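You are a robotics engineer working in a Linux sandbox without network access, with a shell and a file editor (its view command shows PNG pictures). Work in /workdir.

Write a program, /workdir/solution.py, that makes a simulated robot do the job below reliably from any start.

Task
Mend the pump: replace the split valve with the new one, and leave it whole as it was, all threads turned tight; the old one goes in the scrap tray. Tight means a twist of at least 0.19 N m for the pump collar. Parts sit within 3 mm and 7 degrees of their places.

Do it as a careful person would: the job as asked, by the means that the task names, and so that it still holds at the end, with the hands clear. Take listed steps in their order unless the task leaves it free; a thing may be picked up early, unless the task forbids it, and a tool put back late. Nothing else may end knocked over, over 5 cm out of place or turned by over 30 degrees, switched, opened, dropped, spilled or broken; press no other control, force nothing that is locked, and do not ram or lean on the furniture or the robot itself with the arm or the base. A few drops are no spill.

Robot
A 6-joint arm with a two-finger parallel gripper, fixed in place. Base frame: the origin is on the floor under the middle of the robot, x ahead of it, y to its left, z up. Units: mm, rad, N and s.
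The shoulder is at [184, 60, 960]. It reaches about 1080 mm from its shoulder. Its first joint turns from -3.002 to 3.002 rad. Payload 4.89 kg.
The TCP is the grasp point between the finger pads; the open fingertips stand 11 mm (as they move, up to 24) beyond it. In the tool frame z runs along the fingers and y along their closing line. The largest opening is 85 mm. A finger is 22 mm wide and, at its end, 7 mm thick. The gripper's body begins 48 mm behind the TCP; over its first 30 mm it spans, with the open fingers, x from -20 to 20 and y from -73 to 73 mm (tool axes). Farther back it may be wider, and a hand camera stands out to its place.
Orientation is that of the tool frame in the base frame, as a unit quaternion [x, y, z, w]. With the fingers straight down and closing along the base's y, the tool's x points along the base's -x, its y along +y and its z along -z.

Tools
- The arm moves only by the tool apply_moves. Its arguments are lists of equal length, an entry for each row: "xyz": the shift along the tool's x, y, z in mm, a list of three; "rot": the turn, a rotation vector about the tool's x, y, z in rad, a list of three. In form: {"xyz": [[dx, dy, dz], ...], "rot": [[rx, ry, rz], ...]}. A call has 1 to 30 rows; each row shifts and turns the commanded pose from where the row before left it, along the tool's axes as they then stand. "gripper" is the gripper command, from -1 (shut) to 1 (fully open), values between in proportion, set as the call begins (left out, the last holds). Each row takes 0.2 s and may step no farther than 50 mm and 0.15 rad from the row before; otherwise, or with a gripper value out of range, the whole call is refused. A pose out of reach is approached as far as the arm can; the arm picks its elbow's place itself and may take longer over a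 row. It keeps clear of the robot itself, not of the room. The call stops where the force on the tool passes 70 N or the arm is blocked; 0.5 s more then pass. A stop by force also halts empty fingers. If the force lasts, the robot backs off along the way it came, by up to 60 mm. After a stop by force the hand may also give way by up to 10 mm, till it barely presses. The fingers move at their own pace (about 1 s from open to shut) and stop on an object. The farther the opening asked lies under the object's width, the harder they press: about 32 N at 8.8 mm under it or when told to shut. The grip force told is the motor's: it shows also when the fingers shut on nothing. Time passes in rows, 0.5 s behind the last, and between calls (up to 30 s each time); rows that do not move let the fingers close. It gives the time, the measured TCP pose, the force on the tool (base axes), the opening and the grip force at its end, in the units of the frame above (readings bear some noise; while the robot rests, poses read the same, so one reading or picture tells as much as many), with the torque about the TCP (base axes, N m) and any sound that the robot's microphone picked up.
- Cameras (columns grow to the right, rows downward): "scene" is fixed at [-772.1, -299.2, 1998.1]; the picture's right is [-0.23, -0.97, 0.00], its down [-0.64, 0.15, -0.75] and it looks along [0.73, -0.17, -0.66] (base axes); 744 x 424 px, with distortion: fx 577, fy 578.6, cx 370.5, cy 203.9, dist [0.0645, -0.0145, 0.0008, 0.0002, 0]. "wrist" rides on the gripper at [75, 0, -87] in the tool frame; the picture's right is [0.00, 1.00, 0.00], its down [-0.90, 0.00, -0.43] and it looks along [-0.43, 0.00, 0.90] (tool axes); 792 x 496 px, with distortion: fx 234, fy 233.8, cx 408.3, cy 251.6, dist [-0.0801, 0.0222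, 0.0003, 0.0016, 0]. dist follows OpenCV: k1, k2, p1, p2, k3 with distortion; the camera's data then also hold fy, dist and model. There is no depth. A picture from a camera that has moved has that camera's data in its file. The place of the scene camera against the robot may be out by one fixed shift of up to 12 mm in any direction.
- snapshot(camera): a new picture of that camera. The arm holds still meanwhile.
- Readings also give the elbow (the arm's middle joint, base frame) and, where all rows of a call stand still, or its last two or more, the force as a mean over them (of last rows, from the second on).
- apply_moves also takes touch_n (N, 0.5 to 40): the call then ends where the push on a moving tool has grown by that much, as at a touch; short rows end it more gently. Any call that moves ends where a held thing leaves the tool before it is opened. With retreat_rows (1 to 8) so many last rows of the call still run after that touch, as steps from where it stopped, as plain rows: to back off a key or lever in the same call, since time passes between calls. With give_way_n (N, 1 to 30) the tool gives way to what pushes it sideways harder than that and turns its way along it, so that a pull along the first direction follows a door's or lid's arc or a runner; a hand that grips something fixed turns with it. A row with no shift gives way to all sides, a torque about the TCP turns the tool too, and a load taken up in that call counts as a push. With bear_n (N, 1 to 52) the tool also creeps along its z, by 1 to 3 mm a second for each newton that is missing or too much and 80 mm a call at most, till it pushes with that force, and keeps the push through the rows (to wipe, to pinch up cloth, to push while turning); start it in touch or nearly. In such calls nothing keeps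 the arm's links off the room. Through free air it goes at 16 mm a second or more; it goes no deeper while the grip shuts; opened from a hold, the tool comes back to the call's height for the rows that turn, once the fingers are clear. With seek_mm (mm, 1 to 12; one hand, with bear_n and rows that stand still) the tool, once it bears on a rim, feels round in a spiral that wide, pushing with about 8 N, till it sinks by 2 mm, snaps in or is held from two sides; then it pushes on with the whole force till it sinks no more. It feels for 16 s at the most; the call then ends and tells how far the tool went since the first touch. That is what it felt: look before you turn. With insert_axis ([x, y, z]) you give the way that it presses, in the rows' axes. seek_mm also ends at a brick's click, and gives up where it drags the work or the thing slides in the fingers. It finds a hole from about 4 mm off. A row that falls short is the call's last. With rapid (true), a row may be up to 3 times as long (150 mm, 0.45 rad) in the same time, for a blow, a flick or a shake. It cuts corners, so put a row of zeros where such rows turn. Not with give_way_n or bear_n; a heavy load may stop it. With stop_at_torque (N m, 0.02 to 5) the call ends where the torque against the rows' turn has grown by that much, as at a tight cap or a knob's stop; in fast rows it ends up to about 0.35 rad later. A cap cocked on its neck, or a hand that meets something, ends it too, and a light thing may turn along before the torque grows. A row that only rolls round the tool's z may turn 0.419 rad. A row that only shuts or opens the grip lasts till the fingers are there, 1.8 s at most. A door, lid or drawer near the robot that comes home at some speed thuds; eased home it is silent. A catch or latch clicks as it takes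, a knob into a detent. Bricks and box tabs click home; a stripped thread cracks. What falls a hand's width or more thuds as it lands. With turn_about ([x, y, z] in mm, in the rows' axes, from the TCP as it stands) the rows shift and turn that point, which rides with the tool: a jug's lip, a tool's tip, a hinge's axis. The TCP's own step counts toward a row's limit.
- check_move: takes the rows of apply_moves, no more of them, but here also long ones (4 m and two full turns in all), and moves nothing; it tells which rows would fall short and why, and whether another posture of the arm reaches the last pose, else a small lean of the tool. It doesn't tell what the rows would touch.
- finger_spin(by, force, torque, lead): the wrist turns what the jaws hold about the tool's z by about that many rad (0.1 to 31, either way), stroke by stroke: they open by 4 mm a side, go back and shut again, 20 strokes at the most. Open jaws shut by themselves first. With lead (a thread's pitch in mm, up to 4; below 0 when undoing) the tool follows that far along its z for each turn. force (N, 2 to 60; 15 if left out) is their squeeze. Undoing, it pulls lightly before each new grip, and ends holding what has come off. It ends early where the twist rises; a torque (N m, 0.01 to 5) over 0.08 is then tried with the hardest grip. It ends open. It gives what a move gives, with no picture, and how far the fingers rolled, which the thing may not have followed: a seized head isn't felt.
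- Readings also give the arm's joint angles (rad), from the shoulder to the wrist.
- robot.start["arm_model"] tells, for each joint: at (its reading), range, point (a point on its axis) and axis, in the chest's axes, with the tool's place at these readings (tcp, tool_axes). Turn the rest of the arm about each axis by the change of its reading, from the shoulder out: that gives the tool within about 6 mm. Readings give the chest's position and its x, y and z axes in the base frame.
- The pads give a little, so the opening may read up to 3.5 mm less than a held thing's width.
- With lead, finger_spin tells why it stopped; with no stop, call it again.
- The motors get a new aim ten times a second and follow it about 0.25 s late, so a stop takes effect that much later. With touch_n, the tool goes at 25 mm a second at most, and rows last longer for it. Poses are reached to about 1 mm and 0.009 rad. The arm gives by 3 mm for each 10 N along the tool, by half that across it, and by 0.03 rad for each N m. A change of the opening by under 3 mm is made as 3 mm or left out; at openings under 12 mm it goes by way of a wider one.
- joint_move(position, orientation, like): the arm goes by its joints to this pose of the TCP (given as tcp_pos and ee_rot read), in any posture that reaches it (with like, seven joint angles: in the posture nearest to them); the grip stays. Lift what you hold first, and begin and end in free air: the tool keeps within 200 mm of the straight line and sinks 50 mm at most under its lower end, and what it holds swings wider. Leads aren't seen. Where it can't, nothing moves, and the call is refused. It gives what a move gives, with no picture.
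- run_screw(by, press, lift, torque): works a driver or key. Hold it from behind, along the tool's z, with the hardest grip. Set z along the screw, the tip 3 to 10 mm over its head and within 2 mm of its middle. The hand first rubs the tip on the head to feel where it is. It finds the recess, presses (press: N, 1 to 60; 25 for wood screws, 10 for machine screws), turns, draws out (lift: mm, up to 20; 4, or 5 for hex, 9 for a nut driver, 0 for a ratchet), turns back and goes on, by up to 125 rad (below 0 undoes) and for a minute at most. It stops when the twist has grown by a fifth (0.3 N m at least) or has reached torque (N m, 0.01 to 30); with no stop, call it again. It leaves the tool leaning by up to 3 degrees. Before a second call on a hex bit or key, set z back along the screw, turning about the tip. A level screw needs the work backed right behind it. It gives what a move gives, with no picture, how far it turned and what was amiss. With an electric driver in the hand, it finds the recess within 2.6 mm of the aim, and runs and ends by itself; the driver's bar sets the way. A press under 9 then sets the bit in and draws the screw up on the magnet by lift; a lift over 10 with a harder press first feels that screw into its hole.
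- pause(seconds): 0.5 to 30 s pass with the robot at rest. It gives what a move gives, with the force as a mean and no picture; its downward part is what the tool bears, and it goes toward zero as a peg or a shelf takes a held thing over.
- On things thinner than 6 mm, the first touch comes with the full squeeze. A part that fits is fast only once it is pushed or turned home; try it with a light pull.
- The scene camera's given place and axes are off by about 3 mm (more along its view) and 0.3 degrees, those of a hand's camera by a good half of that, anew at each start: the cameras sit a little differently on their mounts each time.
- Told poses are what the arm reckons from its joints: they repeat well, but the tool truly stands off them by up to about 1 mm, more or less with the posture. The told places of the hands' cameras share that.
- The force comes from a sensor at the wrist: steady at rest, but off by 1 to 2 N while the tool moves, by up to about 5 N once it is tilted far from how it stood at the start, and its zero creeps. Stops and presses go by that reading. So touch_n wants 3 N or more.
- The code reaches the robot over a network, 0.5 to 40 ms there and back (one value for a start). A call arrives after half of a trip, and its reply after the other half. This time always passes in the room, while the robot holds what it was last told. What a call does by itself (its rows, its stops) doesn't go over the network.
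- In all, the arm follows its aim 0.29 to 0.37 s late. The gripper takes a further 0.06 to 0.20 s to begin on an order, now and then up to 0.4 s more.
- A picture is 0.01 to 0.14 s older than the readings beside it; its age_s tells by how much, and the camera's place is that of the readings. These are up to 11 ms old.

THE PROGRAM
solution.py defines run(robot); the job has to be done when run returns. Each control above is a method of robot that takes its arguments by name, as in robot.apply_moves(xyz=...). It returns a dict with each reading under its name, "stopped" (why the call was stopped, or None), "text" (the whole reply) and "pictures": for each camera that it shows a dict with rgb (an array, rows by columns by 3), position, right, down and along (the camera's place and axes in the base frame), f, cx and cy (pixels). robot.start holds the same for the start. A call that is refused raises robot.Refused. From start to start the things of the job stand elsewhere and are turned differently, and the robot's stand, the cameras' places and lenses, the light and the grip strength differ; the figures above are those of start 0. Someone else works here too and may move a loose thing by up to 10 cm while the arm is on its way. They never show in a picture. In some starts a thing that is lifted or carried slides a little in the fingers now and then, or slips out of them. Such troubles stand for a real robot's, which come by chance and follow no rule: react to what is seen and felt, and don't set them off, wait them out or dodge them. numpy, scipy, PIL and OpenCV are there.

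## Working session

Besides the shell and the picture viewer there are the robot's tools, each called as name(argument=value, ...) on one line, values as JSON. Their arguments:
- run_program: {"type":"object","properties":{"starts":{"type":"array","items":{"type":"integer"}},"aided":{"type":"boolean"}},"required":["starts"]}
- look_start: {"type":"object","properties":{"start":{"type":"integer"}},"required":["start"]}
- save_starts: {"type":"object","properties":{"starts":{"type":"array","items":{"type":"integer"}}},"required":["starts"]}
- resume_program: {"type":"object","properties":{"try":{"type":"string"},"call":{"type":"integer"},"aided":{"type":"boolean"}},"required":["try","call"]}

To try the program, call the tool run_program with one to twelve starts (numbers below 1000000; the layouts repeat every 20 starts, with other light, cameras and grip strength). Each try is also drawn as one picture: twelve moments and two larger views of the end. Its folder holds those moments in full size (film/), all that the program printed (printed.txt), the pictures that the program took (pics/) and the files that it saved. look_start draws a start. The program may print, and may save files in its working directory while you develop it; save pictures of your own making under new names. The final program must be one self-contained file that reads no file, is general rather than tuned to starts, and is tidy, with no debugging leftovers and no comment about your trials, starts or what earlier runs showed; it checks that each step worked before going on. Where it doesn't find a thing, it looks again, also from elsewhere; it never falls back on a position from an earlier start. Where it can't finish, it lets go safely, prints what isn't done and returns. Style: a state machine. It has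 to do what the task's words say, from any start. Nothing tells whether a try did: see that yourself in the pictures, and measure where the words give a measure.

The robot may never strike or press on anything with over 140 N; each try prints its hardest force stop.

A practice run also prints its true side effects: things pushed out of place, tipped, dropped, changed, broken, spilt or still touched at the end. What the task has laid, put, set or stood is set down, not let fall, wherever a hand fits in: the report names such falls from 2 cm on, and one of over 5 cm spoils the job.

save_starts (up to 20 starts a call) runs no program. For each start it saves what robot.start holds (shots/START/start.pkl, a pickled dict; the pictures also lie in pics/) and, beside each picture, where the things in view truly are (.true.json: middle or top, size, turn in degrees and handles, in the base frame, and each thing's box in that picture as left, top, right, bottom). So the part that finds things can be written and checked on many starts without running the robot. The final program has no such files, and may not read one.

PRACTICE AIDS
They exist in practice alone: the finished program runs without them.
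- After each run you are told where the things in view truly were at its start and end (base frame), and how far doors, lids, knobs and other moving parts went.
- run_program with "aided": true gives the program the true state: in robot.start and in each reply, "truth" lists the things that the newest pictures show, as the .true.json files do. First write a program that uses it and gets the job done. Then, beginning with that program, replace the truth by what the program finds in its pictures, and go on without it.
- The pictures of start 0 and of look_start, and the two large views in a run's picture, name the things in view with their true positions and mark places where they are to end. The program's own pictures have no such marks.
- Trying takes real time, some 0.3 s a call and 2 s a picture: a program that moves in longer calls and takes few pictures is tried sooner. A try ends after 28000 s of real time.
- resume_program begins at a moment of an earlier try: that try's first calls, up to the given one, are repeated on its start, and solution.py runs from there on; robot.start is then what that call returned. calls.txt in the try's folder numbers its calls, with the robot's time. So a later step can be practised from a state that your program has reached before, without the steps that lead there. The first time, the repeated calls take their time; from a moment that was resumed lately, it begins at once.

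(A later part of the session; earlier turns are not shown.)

View /workdir/pics/all_scene0.png

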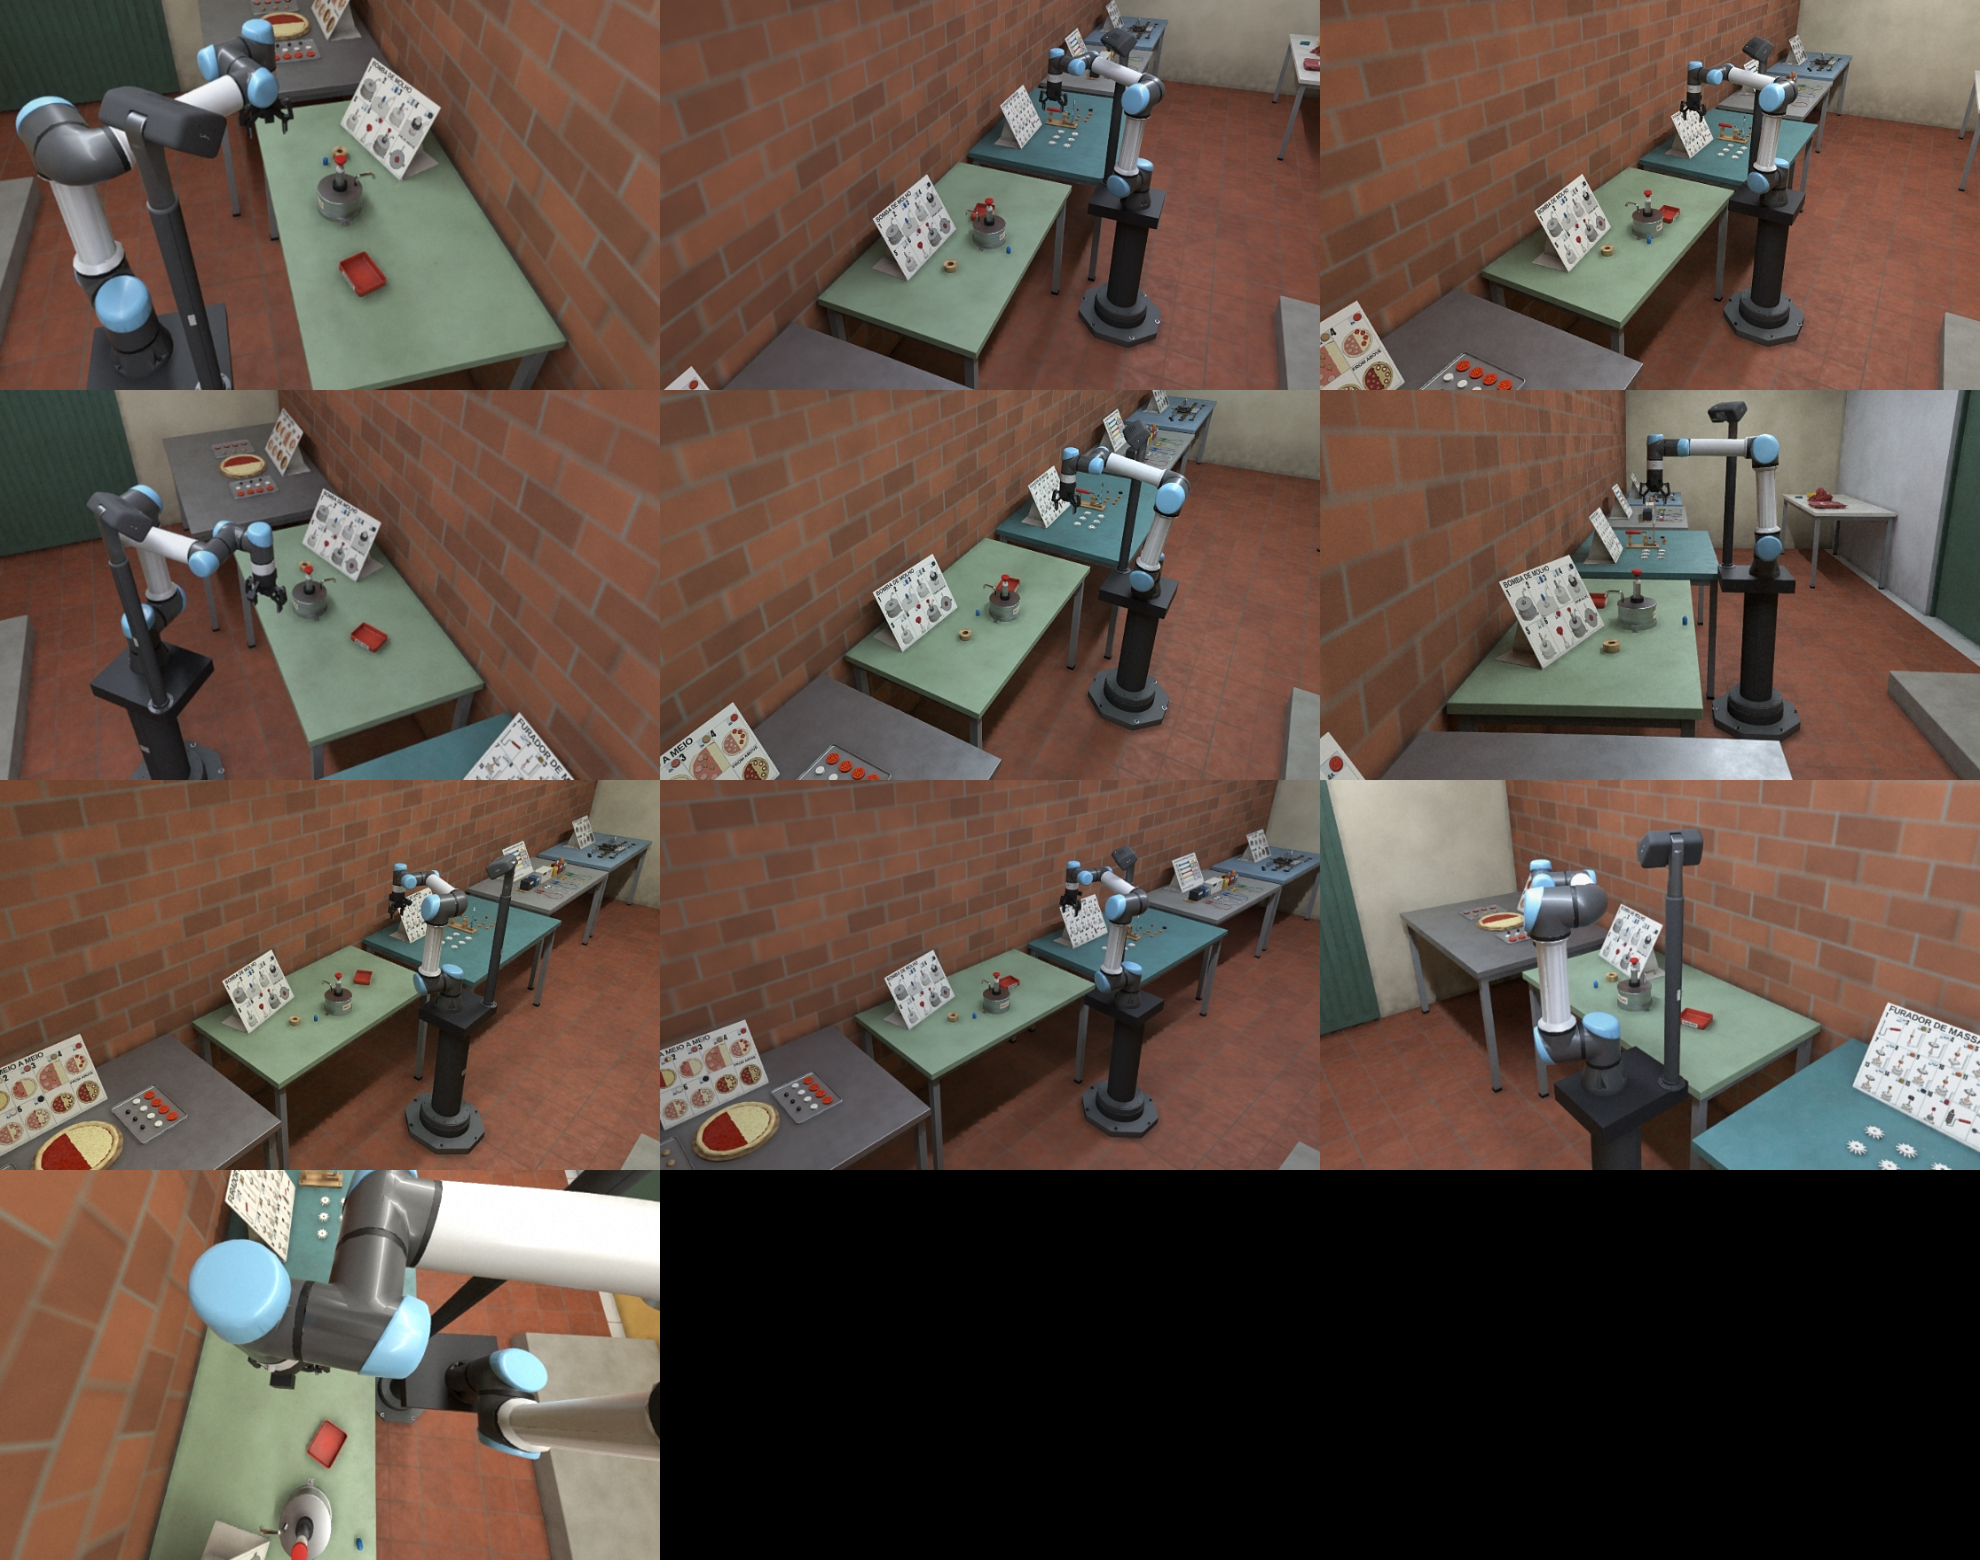

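View /workdir/pics/all_wrist0.png

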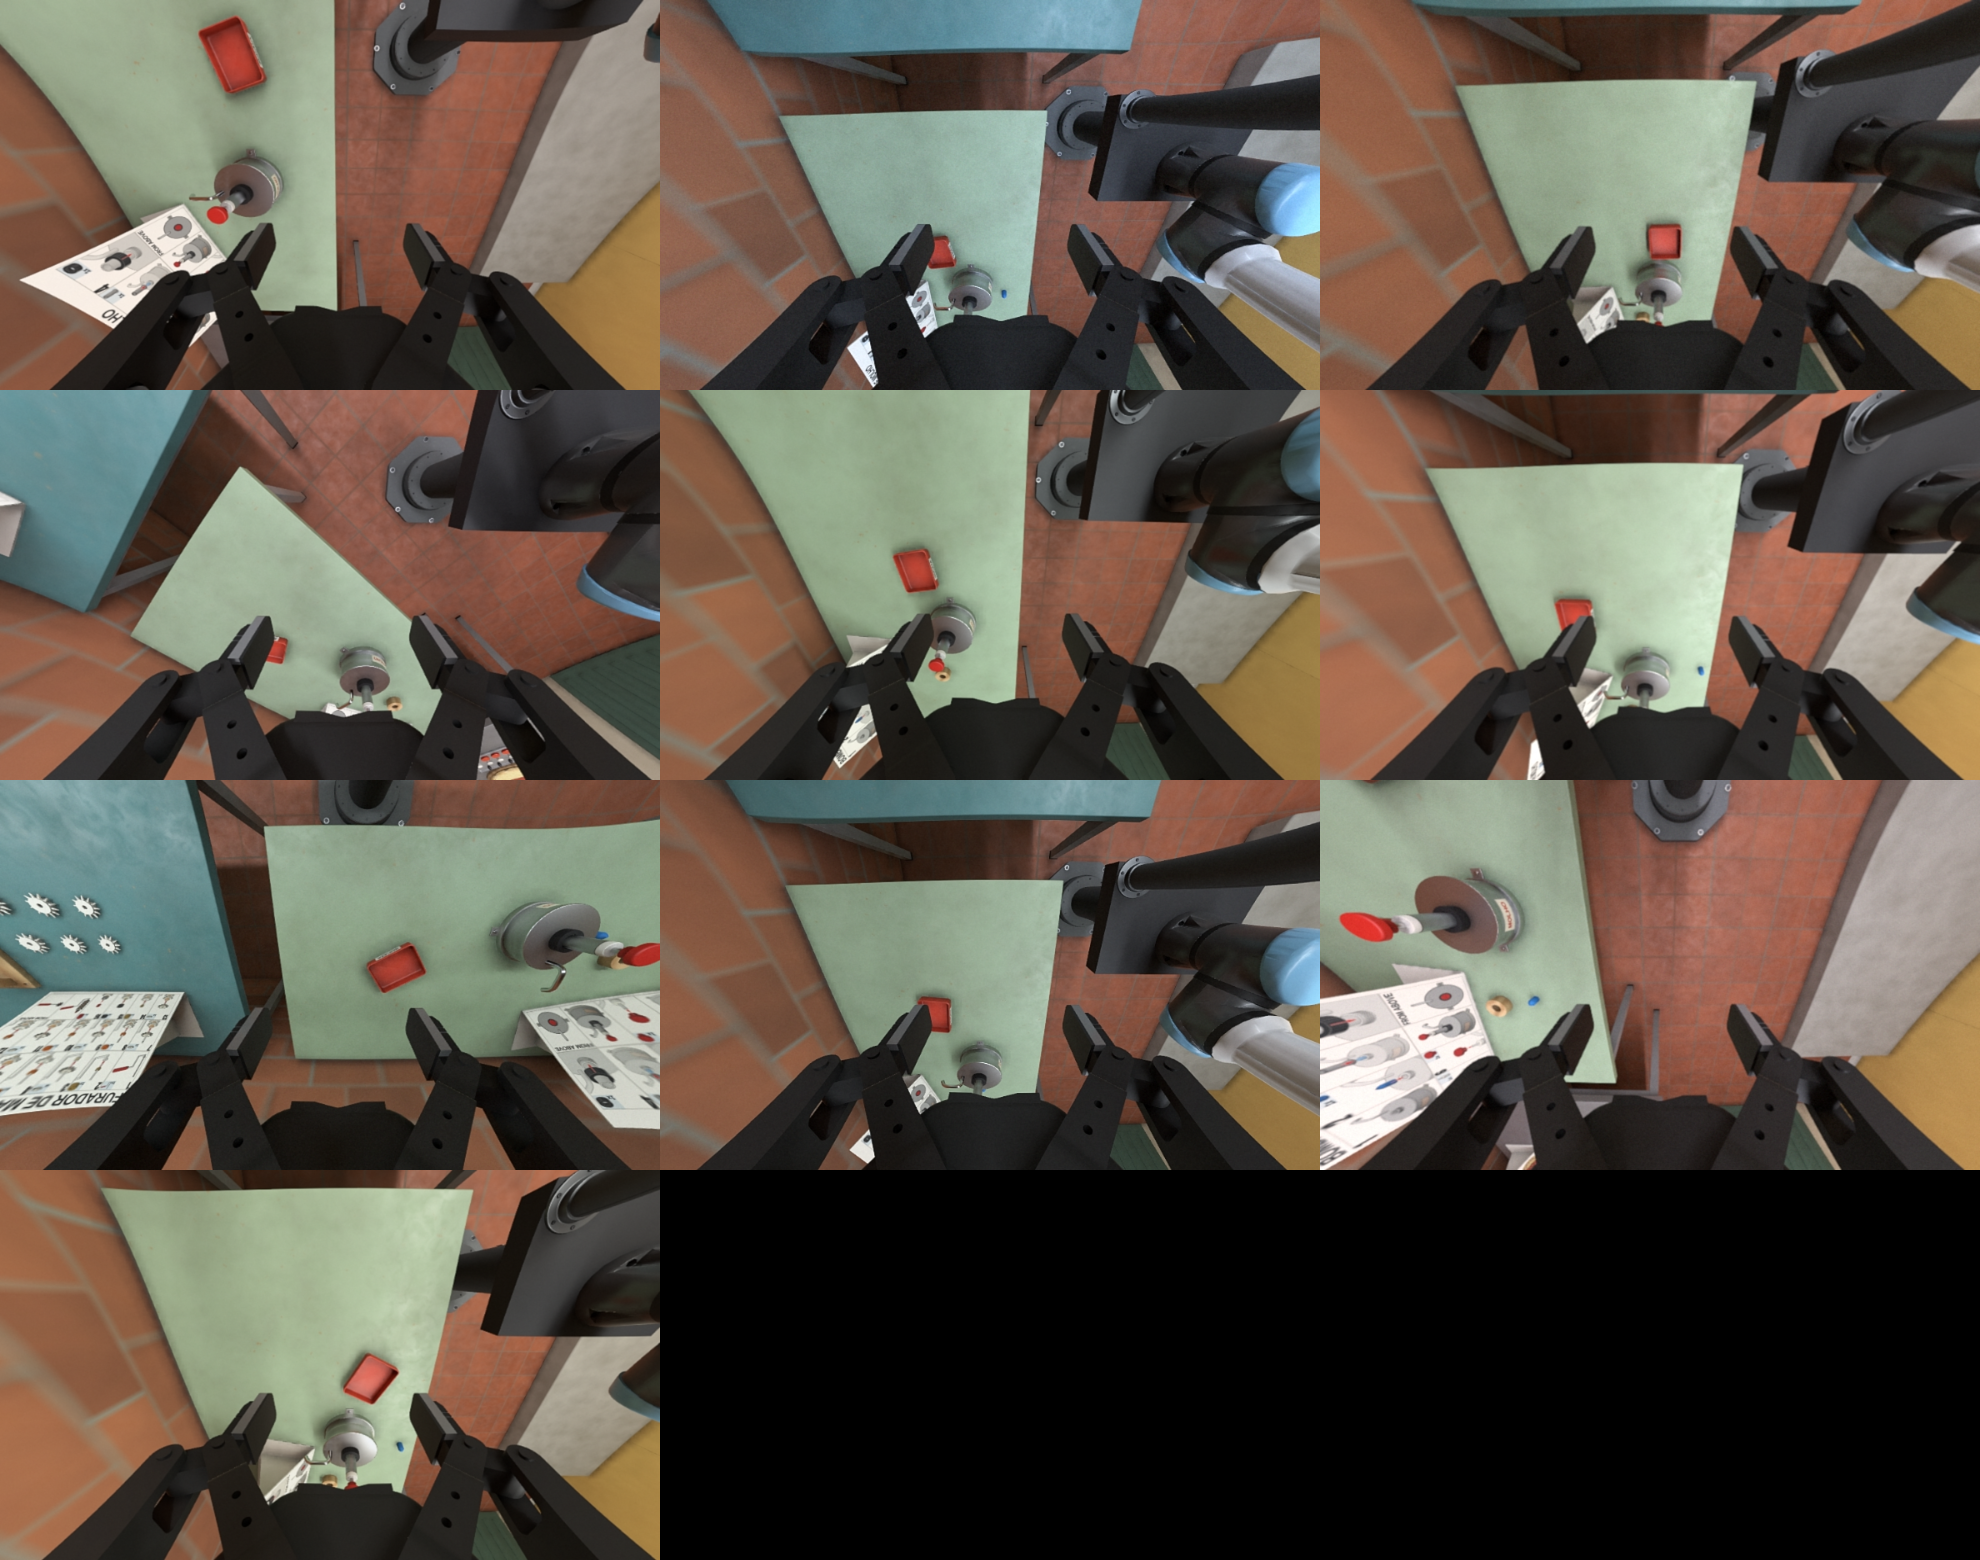

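```bash
cd /workdir; mkdir -p dev; cat > dev/geo.py <<'E'
import numpy as np, cv2, json, pickle
def load(path):
    c=json.load(open(path.replace('.png','.json')))
    for k in ('position','right','down','along','dist'): c[k]=np.array(c[k],float)
    c['rgb']=cv2.imread(path)[:,:,::-1].copy()
    return c
def K(c): return np.array([[c['f'],0,c['cx']],[0,c['fy'],c['cy']],[0,0,1.]])
def Rm(c): return np.array([c['right'],c['down'],c['along']])
def ray(c,uv):
    p=cv2.undistortPointsIter(np.array(uv,float).reshape(-1,1,2),K(c),c['dist'],None,None,(3,50,1e-8)).reshape(-1,2)
    d=np.c_[p,np.ones(len(p))]@Rm(c)
    return d/np.linalg.norm(d,axis=1,keepdims=True)
def onz(c,uv,z):
    d=ray(c,uv); return c['position']+d*((z-c['position'][2])/d[:,2])[:,None]
def proj(c,P):
    q=(np.array(P,float).reshape(-1,3)-c['position'])@Rm(c).T
    return cv2.projectPoints(q,np.zeros(3),np.zeros(3),K(c),c['dist'])[0].reshape(-1,2)
def tri(obs):
    A=np.zeros((3,3));b=np.zeros(3)
    for c,uv in obs:
        d=ray(c,uv)[0];M=np.eye(3)-np.outer(d,d);A+=M;b+=M@c['position']
    return np.linalg.solve(A,b)
E
cd dev; python3 -c "
from geo import *
s=load('../shots/0/pics/000_scene.png');w=load('../shots/0/pics/000_wrist.png')
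print(onz(s,[(385,141),(464,194)],740))
print(tri([(s,(497,117)),(w,(24,356))]))
print(tri([(s,(464,194)),(w,(222,261))]))
print(onz(s,[(383,164)],768))
"
```

```text
[[ 959.34296507 -764.66236209  740.        ]
 [ 599.6593619  -946.81835242  740.        ]]
[  644.25449061 -1042.89347559  1000.22107359]
[ 640.66228036 -961.87880836  688.39249493]
[[ 787.7057838  -712.96455745  768.        ]]
```

```bash
cd /workdir; cat > dev/base.py <<'E'
import numpy as np, cv2, time
from scipy.spatial.transform import Rotation as Rot
def pose(r): return np.array(r['tcp_pos'],float), Rot.from_quat(r['ee_rot'])
def frame(z,x):
    z=np.array(z,float);z/=np.linalg.norm(z);x=np.array(x,float);x=x-z*(x@z);x/=np.linalg.norm(x)
    return Rot.from_matrix(np.c_[x,np.cross(z,x),z])
def down(a): return frame([0,0,-1],[np.cos(a),np.sin(a),0])
class Arm:
    def __init__(s,robot):
        s.robot=robot; s.r=robot.start; s.p,s.R=pose(s.r)
    def rows(s,p,R,step=40,rstep=0.14):
        p=np.array(p,float)
        rv=(s.R.inv()*R).as_rotvec()
        n=int(max(1,np.ceil(np.linalg.norm(p-s.p)/step),np.ceil(np.linalg.norm(rv)/rstep)))
        xyz=[];rot=[];Rc=s.R
        for i in range(n):
            xyz.append(Rc.inv().apply((p-s.p)/n).tolist());rot.append((rv/n).tolist());Rc=Rc*Rot.from_rotvec(rv/n)
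        return xyz,rot
    def go(s,p,R=None,step=40,rstep=0.14,hold=0,**kw):
        R=s.R if R is None else R
        xyz,rot=s.rows(p,R,step,rstep)
        xyz+=[[0,0,0]]*hold;rot+=[[0,0,0]]*hold
        for i in range(0,len(xyz),30):
            s.r=s.robot.apply_moves(xyz=xyz[i:i+30],rot=rot[i:i+30],**kw)
            if s.r['stopped']: break
        mp,mR=pose(s.r)
        if s.r['stopped']: s.p,s.R=mp,mR
        else: s.p,s.R=np.array(p,float),R
        print('go',np.round(p,1),'err',np.round(mp-p,1),np.round((R.inv()*mR).as_rotvec(),3),'F',s.r['force'],'T',s.r['wrist_torque'],'op',s.r['opening'],s.r['finger_force'],s.r['stopped'],list(s.r.get('pictures',{})))
        return s.r
    def sync(s,r):
        s.r=r; s.p,s.R=pose(r); print(r['text'].replace('\n',' | '))
        return r
    def snap(s,cam='wrist'):
        return s.robot.snapshot(camera=cam)['pictures'][cam]
E
cat > dev/e1.py <<'E'
def run(robot):
    a=Arm(robot)
    c=np.array([800,-905,870.]);e=np.array([0.892,0.452,0]);h=np.array([-0.452,0.892,0]);n=np.array([-0.419,0.827,0.375]);up=np.cross(n,e)*np.sign(np.cross(n,e)[2])
    z=-h*np.sin(0.9)-np.array([0,0,1])*np.cos(0.9)
    R=frame(z,h)
    a.go([600,-600,1200],down(np.arctan2(h[1],h[0])))
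    print(a.r['text'])
    for de,du,d in [(0,0,260),(-100,50,170),(100,50,170),(100,-50,170),(-100,-50,170),(0,0,260)]:
        cam=c+de*e+du*up-z*d
        p=cam-R.apply([75,0,-87])
        a.go(p,R,hold=1)
        a.snap()
    a.go([600,-600,1200],down(np.pi))
    P=np.array([520,-645,0])
    for ang,zz,tilt,d in [(np.pi,900,0.0,170),(np.pi,880,0.9,200),(np.pi/2,880,0.9,200)]:
        h=np.array([np.cos(ang),np.sin(ang),0]); z=-h*np.sin(tilt)-np.array([0,0,1])*np.cos(tilt)
        R=frame(z,h)
        cam=P+[0,0,zz]-z*d
        p=cam-R.apply([75,0,-87])
        a.go([a.p[0],a.p[1],1100],a.R)
        a.go([p[0],p[1],1100],R)
        a.go(p,R,hold=1); a.snap()
    a.go([a.p[0],a.p[1],1100],a.R)
E
cat dev/base.py dev/e1.py > solution.py
```

```text
(no output)
```

run_program(starts=[0], aided=true)

```text
start 0: the program ran to its end; ended at 30 s after 27 calls; force stops 0; side effects: none; picture: runs/003_start0/film.png
truly, at the start (base frame, mm): new valve middle [757.0, -648.0, 757.0], turned -104.0 degrees; pump barrel middle [520.0, -645.0, 869.0], turned 180.0 degrees; pump plunger middle [520.0, -645.0, 904.0], turned 180.0 degrees; pump collar middle [520.0, -645.0, 838.0], turned 180.0 degrees; plunger top middle [520.0, -645.0, 939.0], turned 180.0 degrees; spump scrap top [203.0, -638.0, 744.0], turned -164.0 degrees
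truly, at the end (base frame, mm): new valve middle [757.0, -648.0, 757.0], turned -104.0 degrees; pump barrel middle [520.0, -645.0, 869.0], turned 180.0 degrees; pump plunger middle [520.0, -645.0, 904.0], turned -180.0 degrees; pump collar middle [520.0, -645.0, 838.0], turned -180.0 degrees; plunger top middle [520.0, -645.0, 939.0], turned -179.0 degrees; spump scrap top [203.0, -638.0, 744.0], turned -164.0 degrees; scrap tray middle [203.0, -638.0, 755.0], turned -164.0 degrees
 32.0 mm and 0.122 rad)
joints allow a turn about the tool's z of: [2.967, -2.967]
chest position: [0.1, -0.1, 960.0]
chest axes: [[1.0, 0.0, 0.0], [0.0, 1.0, 0.0001], [0.0, -0.0001, 1.0]]
go [ 759.8 -825.7 1036.3] err [ 4.2 43.3 -2.7] [-0.092  0.002 -0.072] F [0.9, -1.3, -0.5] T [0.07, -0.03, -0.01] op 85.2 0.1 None []
go [ 711.  -950.5 1026.7] err [ 46.  145.    5.2] [-0.097 -0.005 -0.068] F [0.7, -1.1, -1.3] T [-0.02, -0.09, -0.01] op 85.2 0.1 None []
go [ 889.4 -860.1 1026.7] err [-124.1   61.9    4.9] [-0.095 -0.006 -0.069] F [0.6, -1.6, -0.9] T [0.05, -0.1, 0.0] op 85.2 0.1 None []
go [ 872.4 -826.7  934. ] err [-128.1   59.1   10.6] [-0.096 -0.016 -0.068] F [0.5, -1.6, -1.0] T [0.04, -0.1, 0.01] op 85.2 0.1 None []
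go [ 694.  -917.1  934. ] err [-115.9   38.4    4.5] [-0.096 -0.008 -0.075] F [0.7, -1.1, -1.2] T [0.0, -0.08, -0.03] op 85.2 0.0 None []
go [ 759.8 -825.7 1036.3] err [-127.8   46.3    4. ] [-0.097 -0.009 -0.074] F [0.8, -1.4, -1.1] T [0.01, -0.09, -0.02] op 85.2 0.0 None []
go [ 600 -600 1200] err [-155.1   25.8    1.8] [ 0.006 -0.01  -0.122] F [0.2, 0.2, -0.3] T [-0.02, 0.03, 0.01] op 85.2 0.0 None []
go [ 600. -600. 1100.] err [-154.3   25.4    1.4] [ 0.002 -0.006 -0.122] F [0.7, 0.0, 0.2] T [0.0, 0.09, 0.0] op 85.2 0.0 None []
go [ 595. -645. 1100.] err [-148.4   25.3    1.6] [ 0.004 -0.008 -0.122] F [0.3, 0.5, -0.1] T [-0.06, 0.05, -0.02] op 85.2 0.2 None []
go [ 595. -645.  983.] err [-147.5   24.1    2. ] [ 0.002 -0.006 -0.122] F [0.3, -0.1, -0.4] T [0.02, 0.04, 0.0] op 85.2 0.1 None []
go [ 595. -645. 1100.] err [-148.8   24.9    1.7] [ 0.004 -0.006 -0.122] F [0.4, -0.2, -0.9] T [0.02, 0.07, 0.0] op 85.2 0.1 None []
go [ 478.1 -645.  1100. ] err [-147.7   10.7    1.3] [-0.091 -0.01  -0.083] F [1.1, -0.1, 1.7] T [-0.06, 0.17, -0.02] op 85.2 0.0 None []
go [ 478.1 -645.  1009. ] err [-146.9   10.2    0.5] [-0.093 -0.008 -0.082] F [0.9, -0.7, 1.9] T [-0.03, 0.17, 0.05] op 85.2 0.1 None []
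go [ 478.1 -645.  1100. ] err [-147.8   10.4    1.2] [-0.093 -0.004 -0.082] F [0.7, -0.2, 1.2] T [-0.05, 0.09, -0.02] op 85.2 0.0 None []
go [ 520.  -603.1 1100. ] err [-153.2   16.1    1.8] [-0.095 -0.004 -0.07 ] F [0.4, -1.5, -2.2] T [-0.1, -0.04, -0.03] op 85.2 0.1 None []
go [ 520.  -603.1 1009. ] err [-152.5   15.1    0.9] [-0.095 -0.004 -0.07 ] F [0.5, -1.4, -1.5] T [-0.02, 0.0, -0.06] op 85.2 0.0 None []
go [ 520.  -603.1 1100. ] err [-153.4   16.4    1.8] [-0.096 -0.001 -0.072] F [1.2, -1.4, -1.9] T [-0.09, 0.04, -0.14] op 85.2 0.1 None []
```

```bash
cd /workdir; head -30 runs/003_start0/printed.txt; cat runs/003_start0/calls.txt | head -20; ls runs/003_start0/*
```

```text
go [ 600 -600 1200] err [-21.9  22.5  -3.8] [-0.003 -0.005 -0.116] F [0.2, 0.0, -0.3] T [-0.03, 0.03, 0.0] op 85.2 0.0 None []
clock: 2.4
tcp_pos: [578.1, -577.5, 1196.2]
ee_rot: [0.473, 0.881, 0.0, 0.003]
force: [0.2, 0.0, -0.3]
wrist_torque: [-0.03, 0.03, 0.0]
opening: 85.2
finger_force: 0.0
joint angles: [-1.014, 0.925, 0.0, 0.044, 0.974, 1.569, -0.03]
elbow: [246.0, -284.0, 1216.0]
out of reach, approached as far as the arm can: row 8 (row 8: joint 3 at its end (1 is at the shoulder); short by 32.0 mm and 0.122 rad)
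joints allow a turn about the tool's z of: [2.967, -2.967]
chest position: [0.1, -0.1, 960.0]
chest axes: [[1.0, 0.0, 0.0], [0.0, 1.0, 0.0001], [0.0, -0.0001, 1.0]]
go [ 759.8 -825.7 1036.3] err [ 4.2 43.3 -2.7] [-0.092  0.002 -0.072] F [0.9, -1.3, -0.5] T [0.07, -0.03, -0.01] op 85.2 0.1 None []
go [ 711.  -950.5 1026.7] err [ 46.  145.    5.2] [-0.097 -0.005 -0.068] F [0.7, -1.1, -1.3] T [-0.02, -0.09, -0.01] op 85.2 0.1 None []
go [ 889.4 -860.1 1026.7] err [-124.1   61.9    4.9] [-0.095 -0.006 -0.069] F [0.6, -1.6, -0.9] T [0.05, -0.1, 0.0] op 85.2 0.1 None []
go [ 872.4 -826.7  934. ] err [-128.1   59.1   10.6] [-0.096 -0.016 -0.068] F [0.5, -1.6, -1.0] T [0.04, -0.1, 0.01] op 85.2 0.1 None []
go [ 694.  -917.1  934. ] err [-115.9   38.4    4.5] [-0.096 -0.008 -0.075] F [0.7, -1.1, -1.2] T [0.0, -0.08, -0.03] op 85.2 0.0 None []
go [ 759.8 -825.7 1036.3] err [-127.8   46.3    4. ] [-0.097 -0.009 -0.074] F [0.8, -1.4, -1.1] T [0.01, -0.09, -0.02] op 85.2 0.0 None []
go [ 600 -600 1200] err [-155.1   25.8    1.8] [ 0.006 -0.01  -0.122] F [0.2, 0.2, -0.3] T [-0.02, 0.03, 0.01] op 85.2 0.0 None []
go [ 600. -600. 1100.] err [-154.3   25.4    1.4] [ 0.002 -0.006 -0.122] F [0.7, 0.0, 0.2] T [0.0, 0.09, 0.0] op 85.2 0.0 None []
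go [ 595. -645. 1100.] err [-148.4   25.3    1.6] [ 0.004 -0.008 -0.122] F [0.3, 0.5, -0.1] T [-0.06, 0.05, -0.02] op 85.2 0.2 None []
go [ 595. -645.  983.] err [-147.5   24.1    2. ] [ 0.002 -0.006 -0.122] F [0.3, -0.1, -0.4] T [0.02, 0.04, 0.0] op 85.2 0.1 None []
go [ 595. -645. 1100.] err [-148.8   24.9    1.7] [ 0.004 -0.006 -0.122] F [0.4, -0.2, -0.9] T [0.02, 0.07, 0.0] op 85.2 0.1 None []
go [ 478.1 -645.  1100. ] err [-147.7   10.7    1.3] [-0.091 -0.01  -0.083] F [1.1, -0.1, 1.7] T [-0.06, 0.17, -0.02] op 85.2 0.0 None []
go [ 478.1 -645.  1009. ] err [-146.9   10.2    0.5] [-0.093 -0.008 -0.082] F [0.9, -0.7, 1.9] T [-0.03, 0.17, 0.05] op 85.2 0.1 None []
go [ 478.1 -645.  1100. ] err [-147.8   10.4    1.2] [-0.093 -0.004 -0.082] F [0.7, -0.2, 1.2] T [-0.05, 0.09, -0.02] op 85.2 0.0 None []
go [ 520.  -603.1 1100. ] err [-153.2   16.1    1.8] [-0.095 -0.004 -0.07 ] F [0.4, -1.5, -2.2] T [-0.1, -0.04, -0.03] op 85.2 0.1 None []
go [ 520.  -603.1 1009. ] err [-152.5   15.1    0.9] [-0.095 -0.004 -0.07 ] F [0.5, -1.4, -1.5] T [-0.02, 0.0, -0.06] op 85.2 0.0 None []
1 2.4 s apply_moves
2 5.0 s apply_moves
3 5.0 s snapshot
4 5.9 s apply_moves
5 5.9 s snapshot
6 6.8 s apply_moves
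7 6.8 s snapshot
8 8.3 s apply_moves
9 8.4 s snapshot
10 10.2 s apply_moves
11 10.2 s snapshot
12 12.0 s apply_moves
13 12.0 s snapshot
14 14.7 s apply_moves
15 15.9 s apply_moves
16 16.9 s apply_moves
17 18.3 s apply_moves
18 18.3 s snapshot
19 19.5 s apply_moves
20 21.6 s apply_moves
runs/003_start0/calls.txt
runs/003_start0/film.png
runs/003_start0/printed.txt
runs/003_start0/solution.py

runs/003_start0/film:
00_0s.png
01_5s.png
02_5s.png
03_10s.png
04_10s.png
05_16s.png
06_16s.png
07_22s.png
08_22s.png
09_27s.png
10_27s.png
11_30s.png

runs/003_start0/pics:
000_scene.json
000_scene.png
000_wrist.json
000_wrist.png
003_wrist.json
003_wrist.png
006_wrist.json
006_wrist.png
008_wrist.json
008_wrist.png
010_wrist.json
010_wrist.png
013_wrist.json
013_wrist.png
015_wrist.json
015_wrist.png
021_wrist.json
021_wrist.png
026_wrist.json
026_wrist.png
031_wrist.json
031_wrist.png
```

View /workdir/runs/003_start0/film.png

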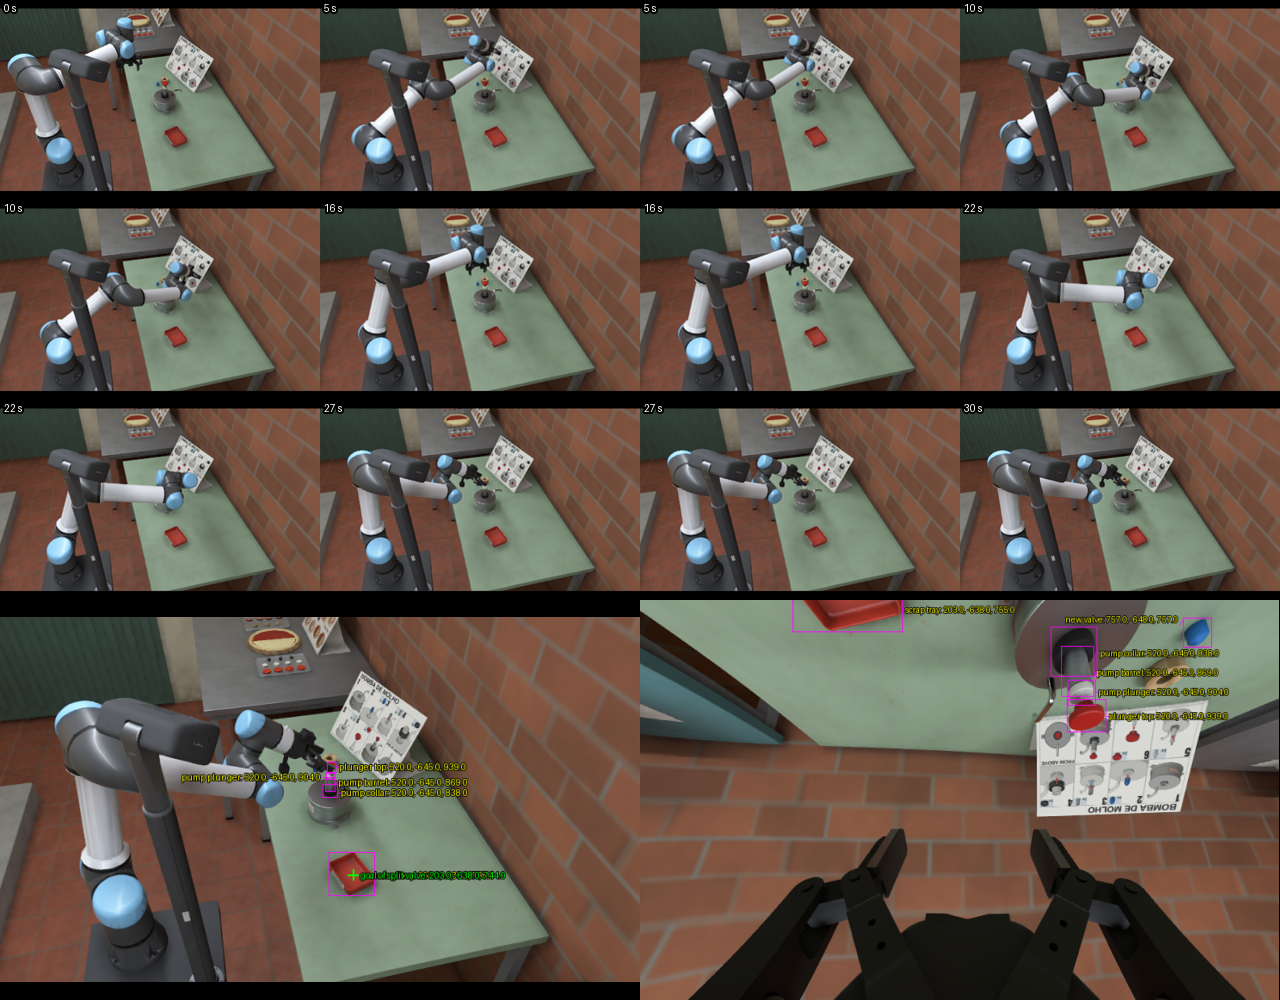

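```bash
cd /workdir; python3 -c "
import cv2,numpy as np
ims=[cv2.imread(f'runs/003_start0/pics/{n}_wrist.png')[::-1,::-1] for n in ('003','006','008','010','013','015')]
cv2.imwrite('pics/a.png',np.vstack([np.hstack(ims[i*2:i*2+2]) for i in range(3)]))"
```

```text
(no output)
```

View /workdir/pics/a.png

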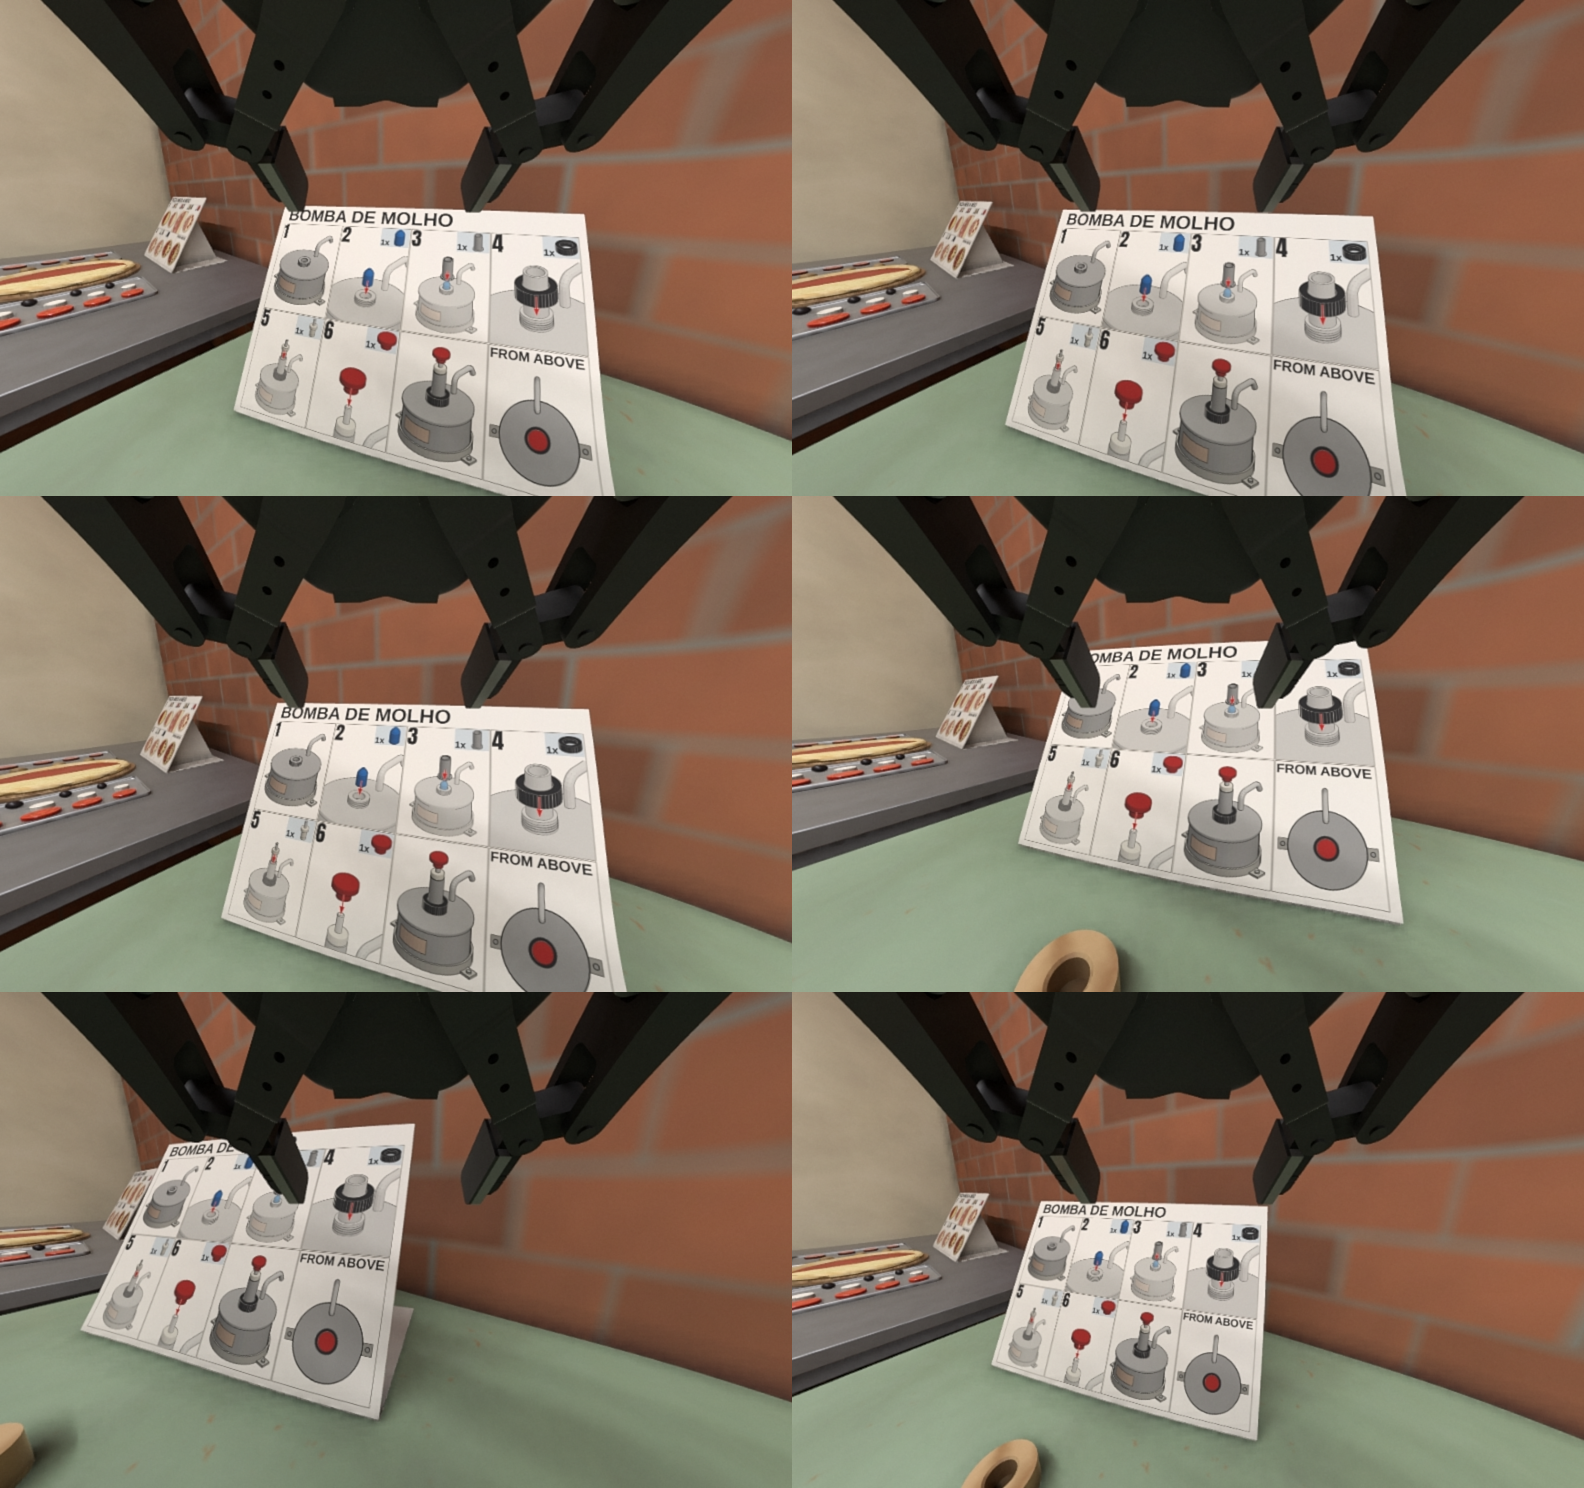

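```bash
cd /workdir; python3 -c "
import cv2,numpy as np
im=cv2.imread(f'runs/003_start0/pics/008_wrist.png')[::-1,::-1]
cv2.imwrite('pics/a.png',cv2.resize(im[200:496,215:635],None,fx=4,fy=4,interpolation=cv2.INTER_CUBIC))
for s in range(20):
  import pickle
  d=pickle.load(open(f'shots/{s}/start.pkl','rb')); print(s,d['joint angles'], d['arm_model']['point'][0], d['arm_model']['range'][0])
"
```

```text
0 [-1.122, 0.044, 0.0, 1.442, 1.487, 1.571, -1.122] [60.0, 0.0, 0.0] [-2.96706, 2.96706]
1 [-1.976, -0.047, 0.0, 1.499, 1.452, 1.571, -1.977] [60.0, 0.0, 0.0] [-2.96706, 2.96706]
2 [-1.833, -0.054, 0.0, 1.566, 1.51, 1.571, -1.833] [60.0, 0.0, 0.0] [-2.96706, 2.96706]
3 [-1.6, -0.031, 0.0, 1.602, 1.571, 1.571, -1.6] [60.0, 0.0, 0.0] [-2.96706, 2.96706]
4 [-1.566, -0.127, 0.0, 1.532, 1.405, 1.571, -1.564] [60.0, 0.0, 0.0] [-2.96706, 2.96706]
5 [-1.688, 0.098, 0.0, 1.466, 1.562, 1.571, -1.689] [60.0, 0.0, 0.0] [-2.96706, 2.96706]
6 [-0.529, -0.063, 0.0, 1.625, 1.562, 1.571, -0.531] [60.0, 0.0, 0.0] [-2.96706, 2.96706]
7 [-1.927, -0.082, 0.0, 1.548, 1.468, 1.571, -1.927] [60.0, 0.0, 0.0] [-2.96706, 2.96706]
8 [-0.459, -0.019, 0.0, 1.66, 1.639, 1.571, -0.459] [60.0, 0.0, 0.0] [-2.96706, 2.96706]
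9 [-1.696, 0.157, 0.0, 1.44, 1.597, 1.571, -1.696] [60.0, 0.0, 0.0] [-2.96706, 2.96706]
10 [-1.958, -0.117, 0.0, 1.751, 1.634, 1.571, -1.958] [60.0, 0.0, 0.0] [-2.96706, 2.96706]
11 [-1.204, 0.099, 0.0, 1.436, 1.536, 1.571, -1.203] [60.0, 0.0, 0.0] [-2.96706, 2.96706]
12 [1.299, 0.112, 0.0, 1.513, 1.625, 1.571, 1.299] [60.0, 0.0, 0.0] [-2.96706, 2.96706]
13 [-1.758, -0.087, 0.0, 1.564, 1.477, 1.573, -1.758] [60.0, 0.0, 0.0] [-2.96706, 2.96706]
14 [0.276, -0.068, 0.0, 1.663, 1.595, 1.571, 0.276] [60.0, 0.0, 0.0] [-2.96706, 2.96706]
15 [-1.684, -0.038, 0.0, 1.658, 1.616, 1.571, -1.684] [60.0, 0.0, 0.0] [-2.96706, 2.96706]
16 [-1.674, 0.028, 0.0, 1.382, 1.407, 1.569, -1.676] [60.0, 0.0, 0.0] [-2.96706, 2.96706]
17 [-0.927, 0.028, 0.0, 1.595, 1.623, 1.571, -0.929] [60.0, 0.0, 0.0] [-2.96706, 2.96706]
18 [-0.641, -0.002, 0.0, 1.403, 1.405, 1.569, -0.639] [60.0, 0.0, 0.0] [-2.96706, 2.96706]
19 [-1.208, 0.019, 0.0, 1.6, 1.623, 1.571, -1.21] [60.0, 0.0, 0.0] [-2.96706, 2.96706]
```

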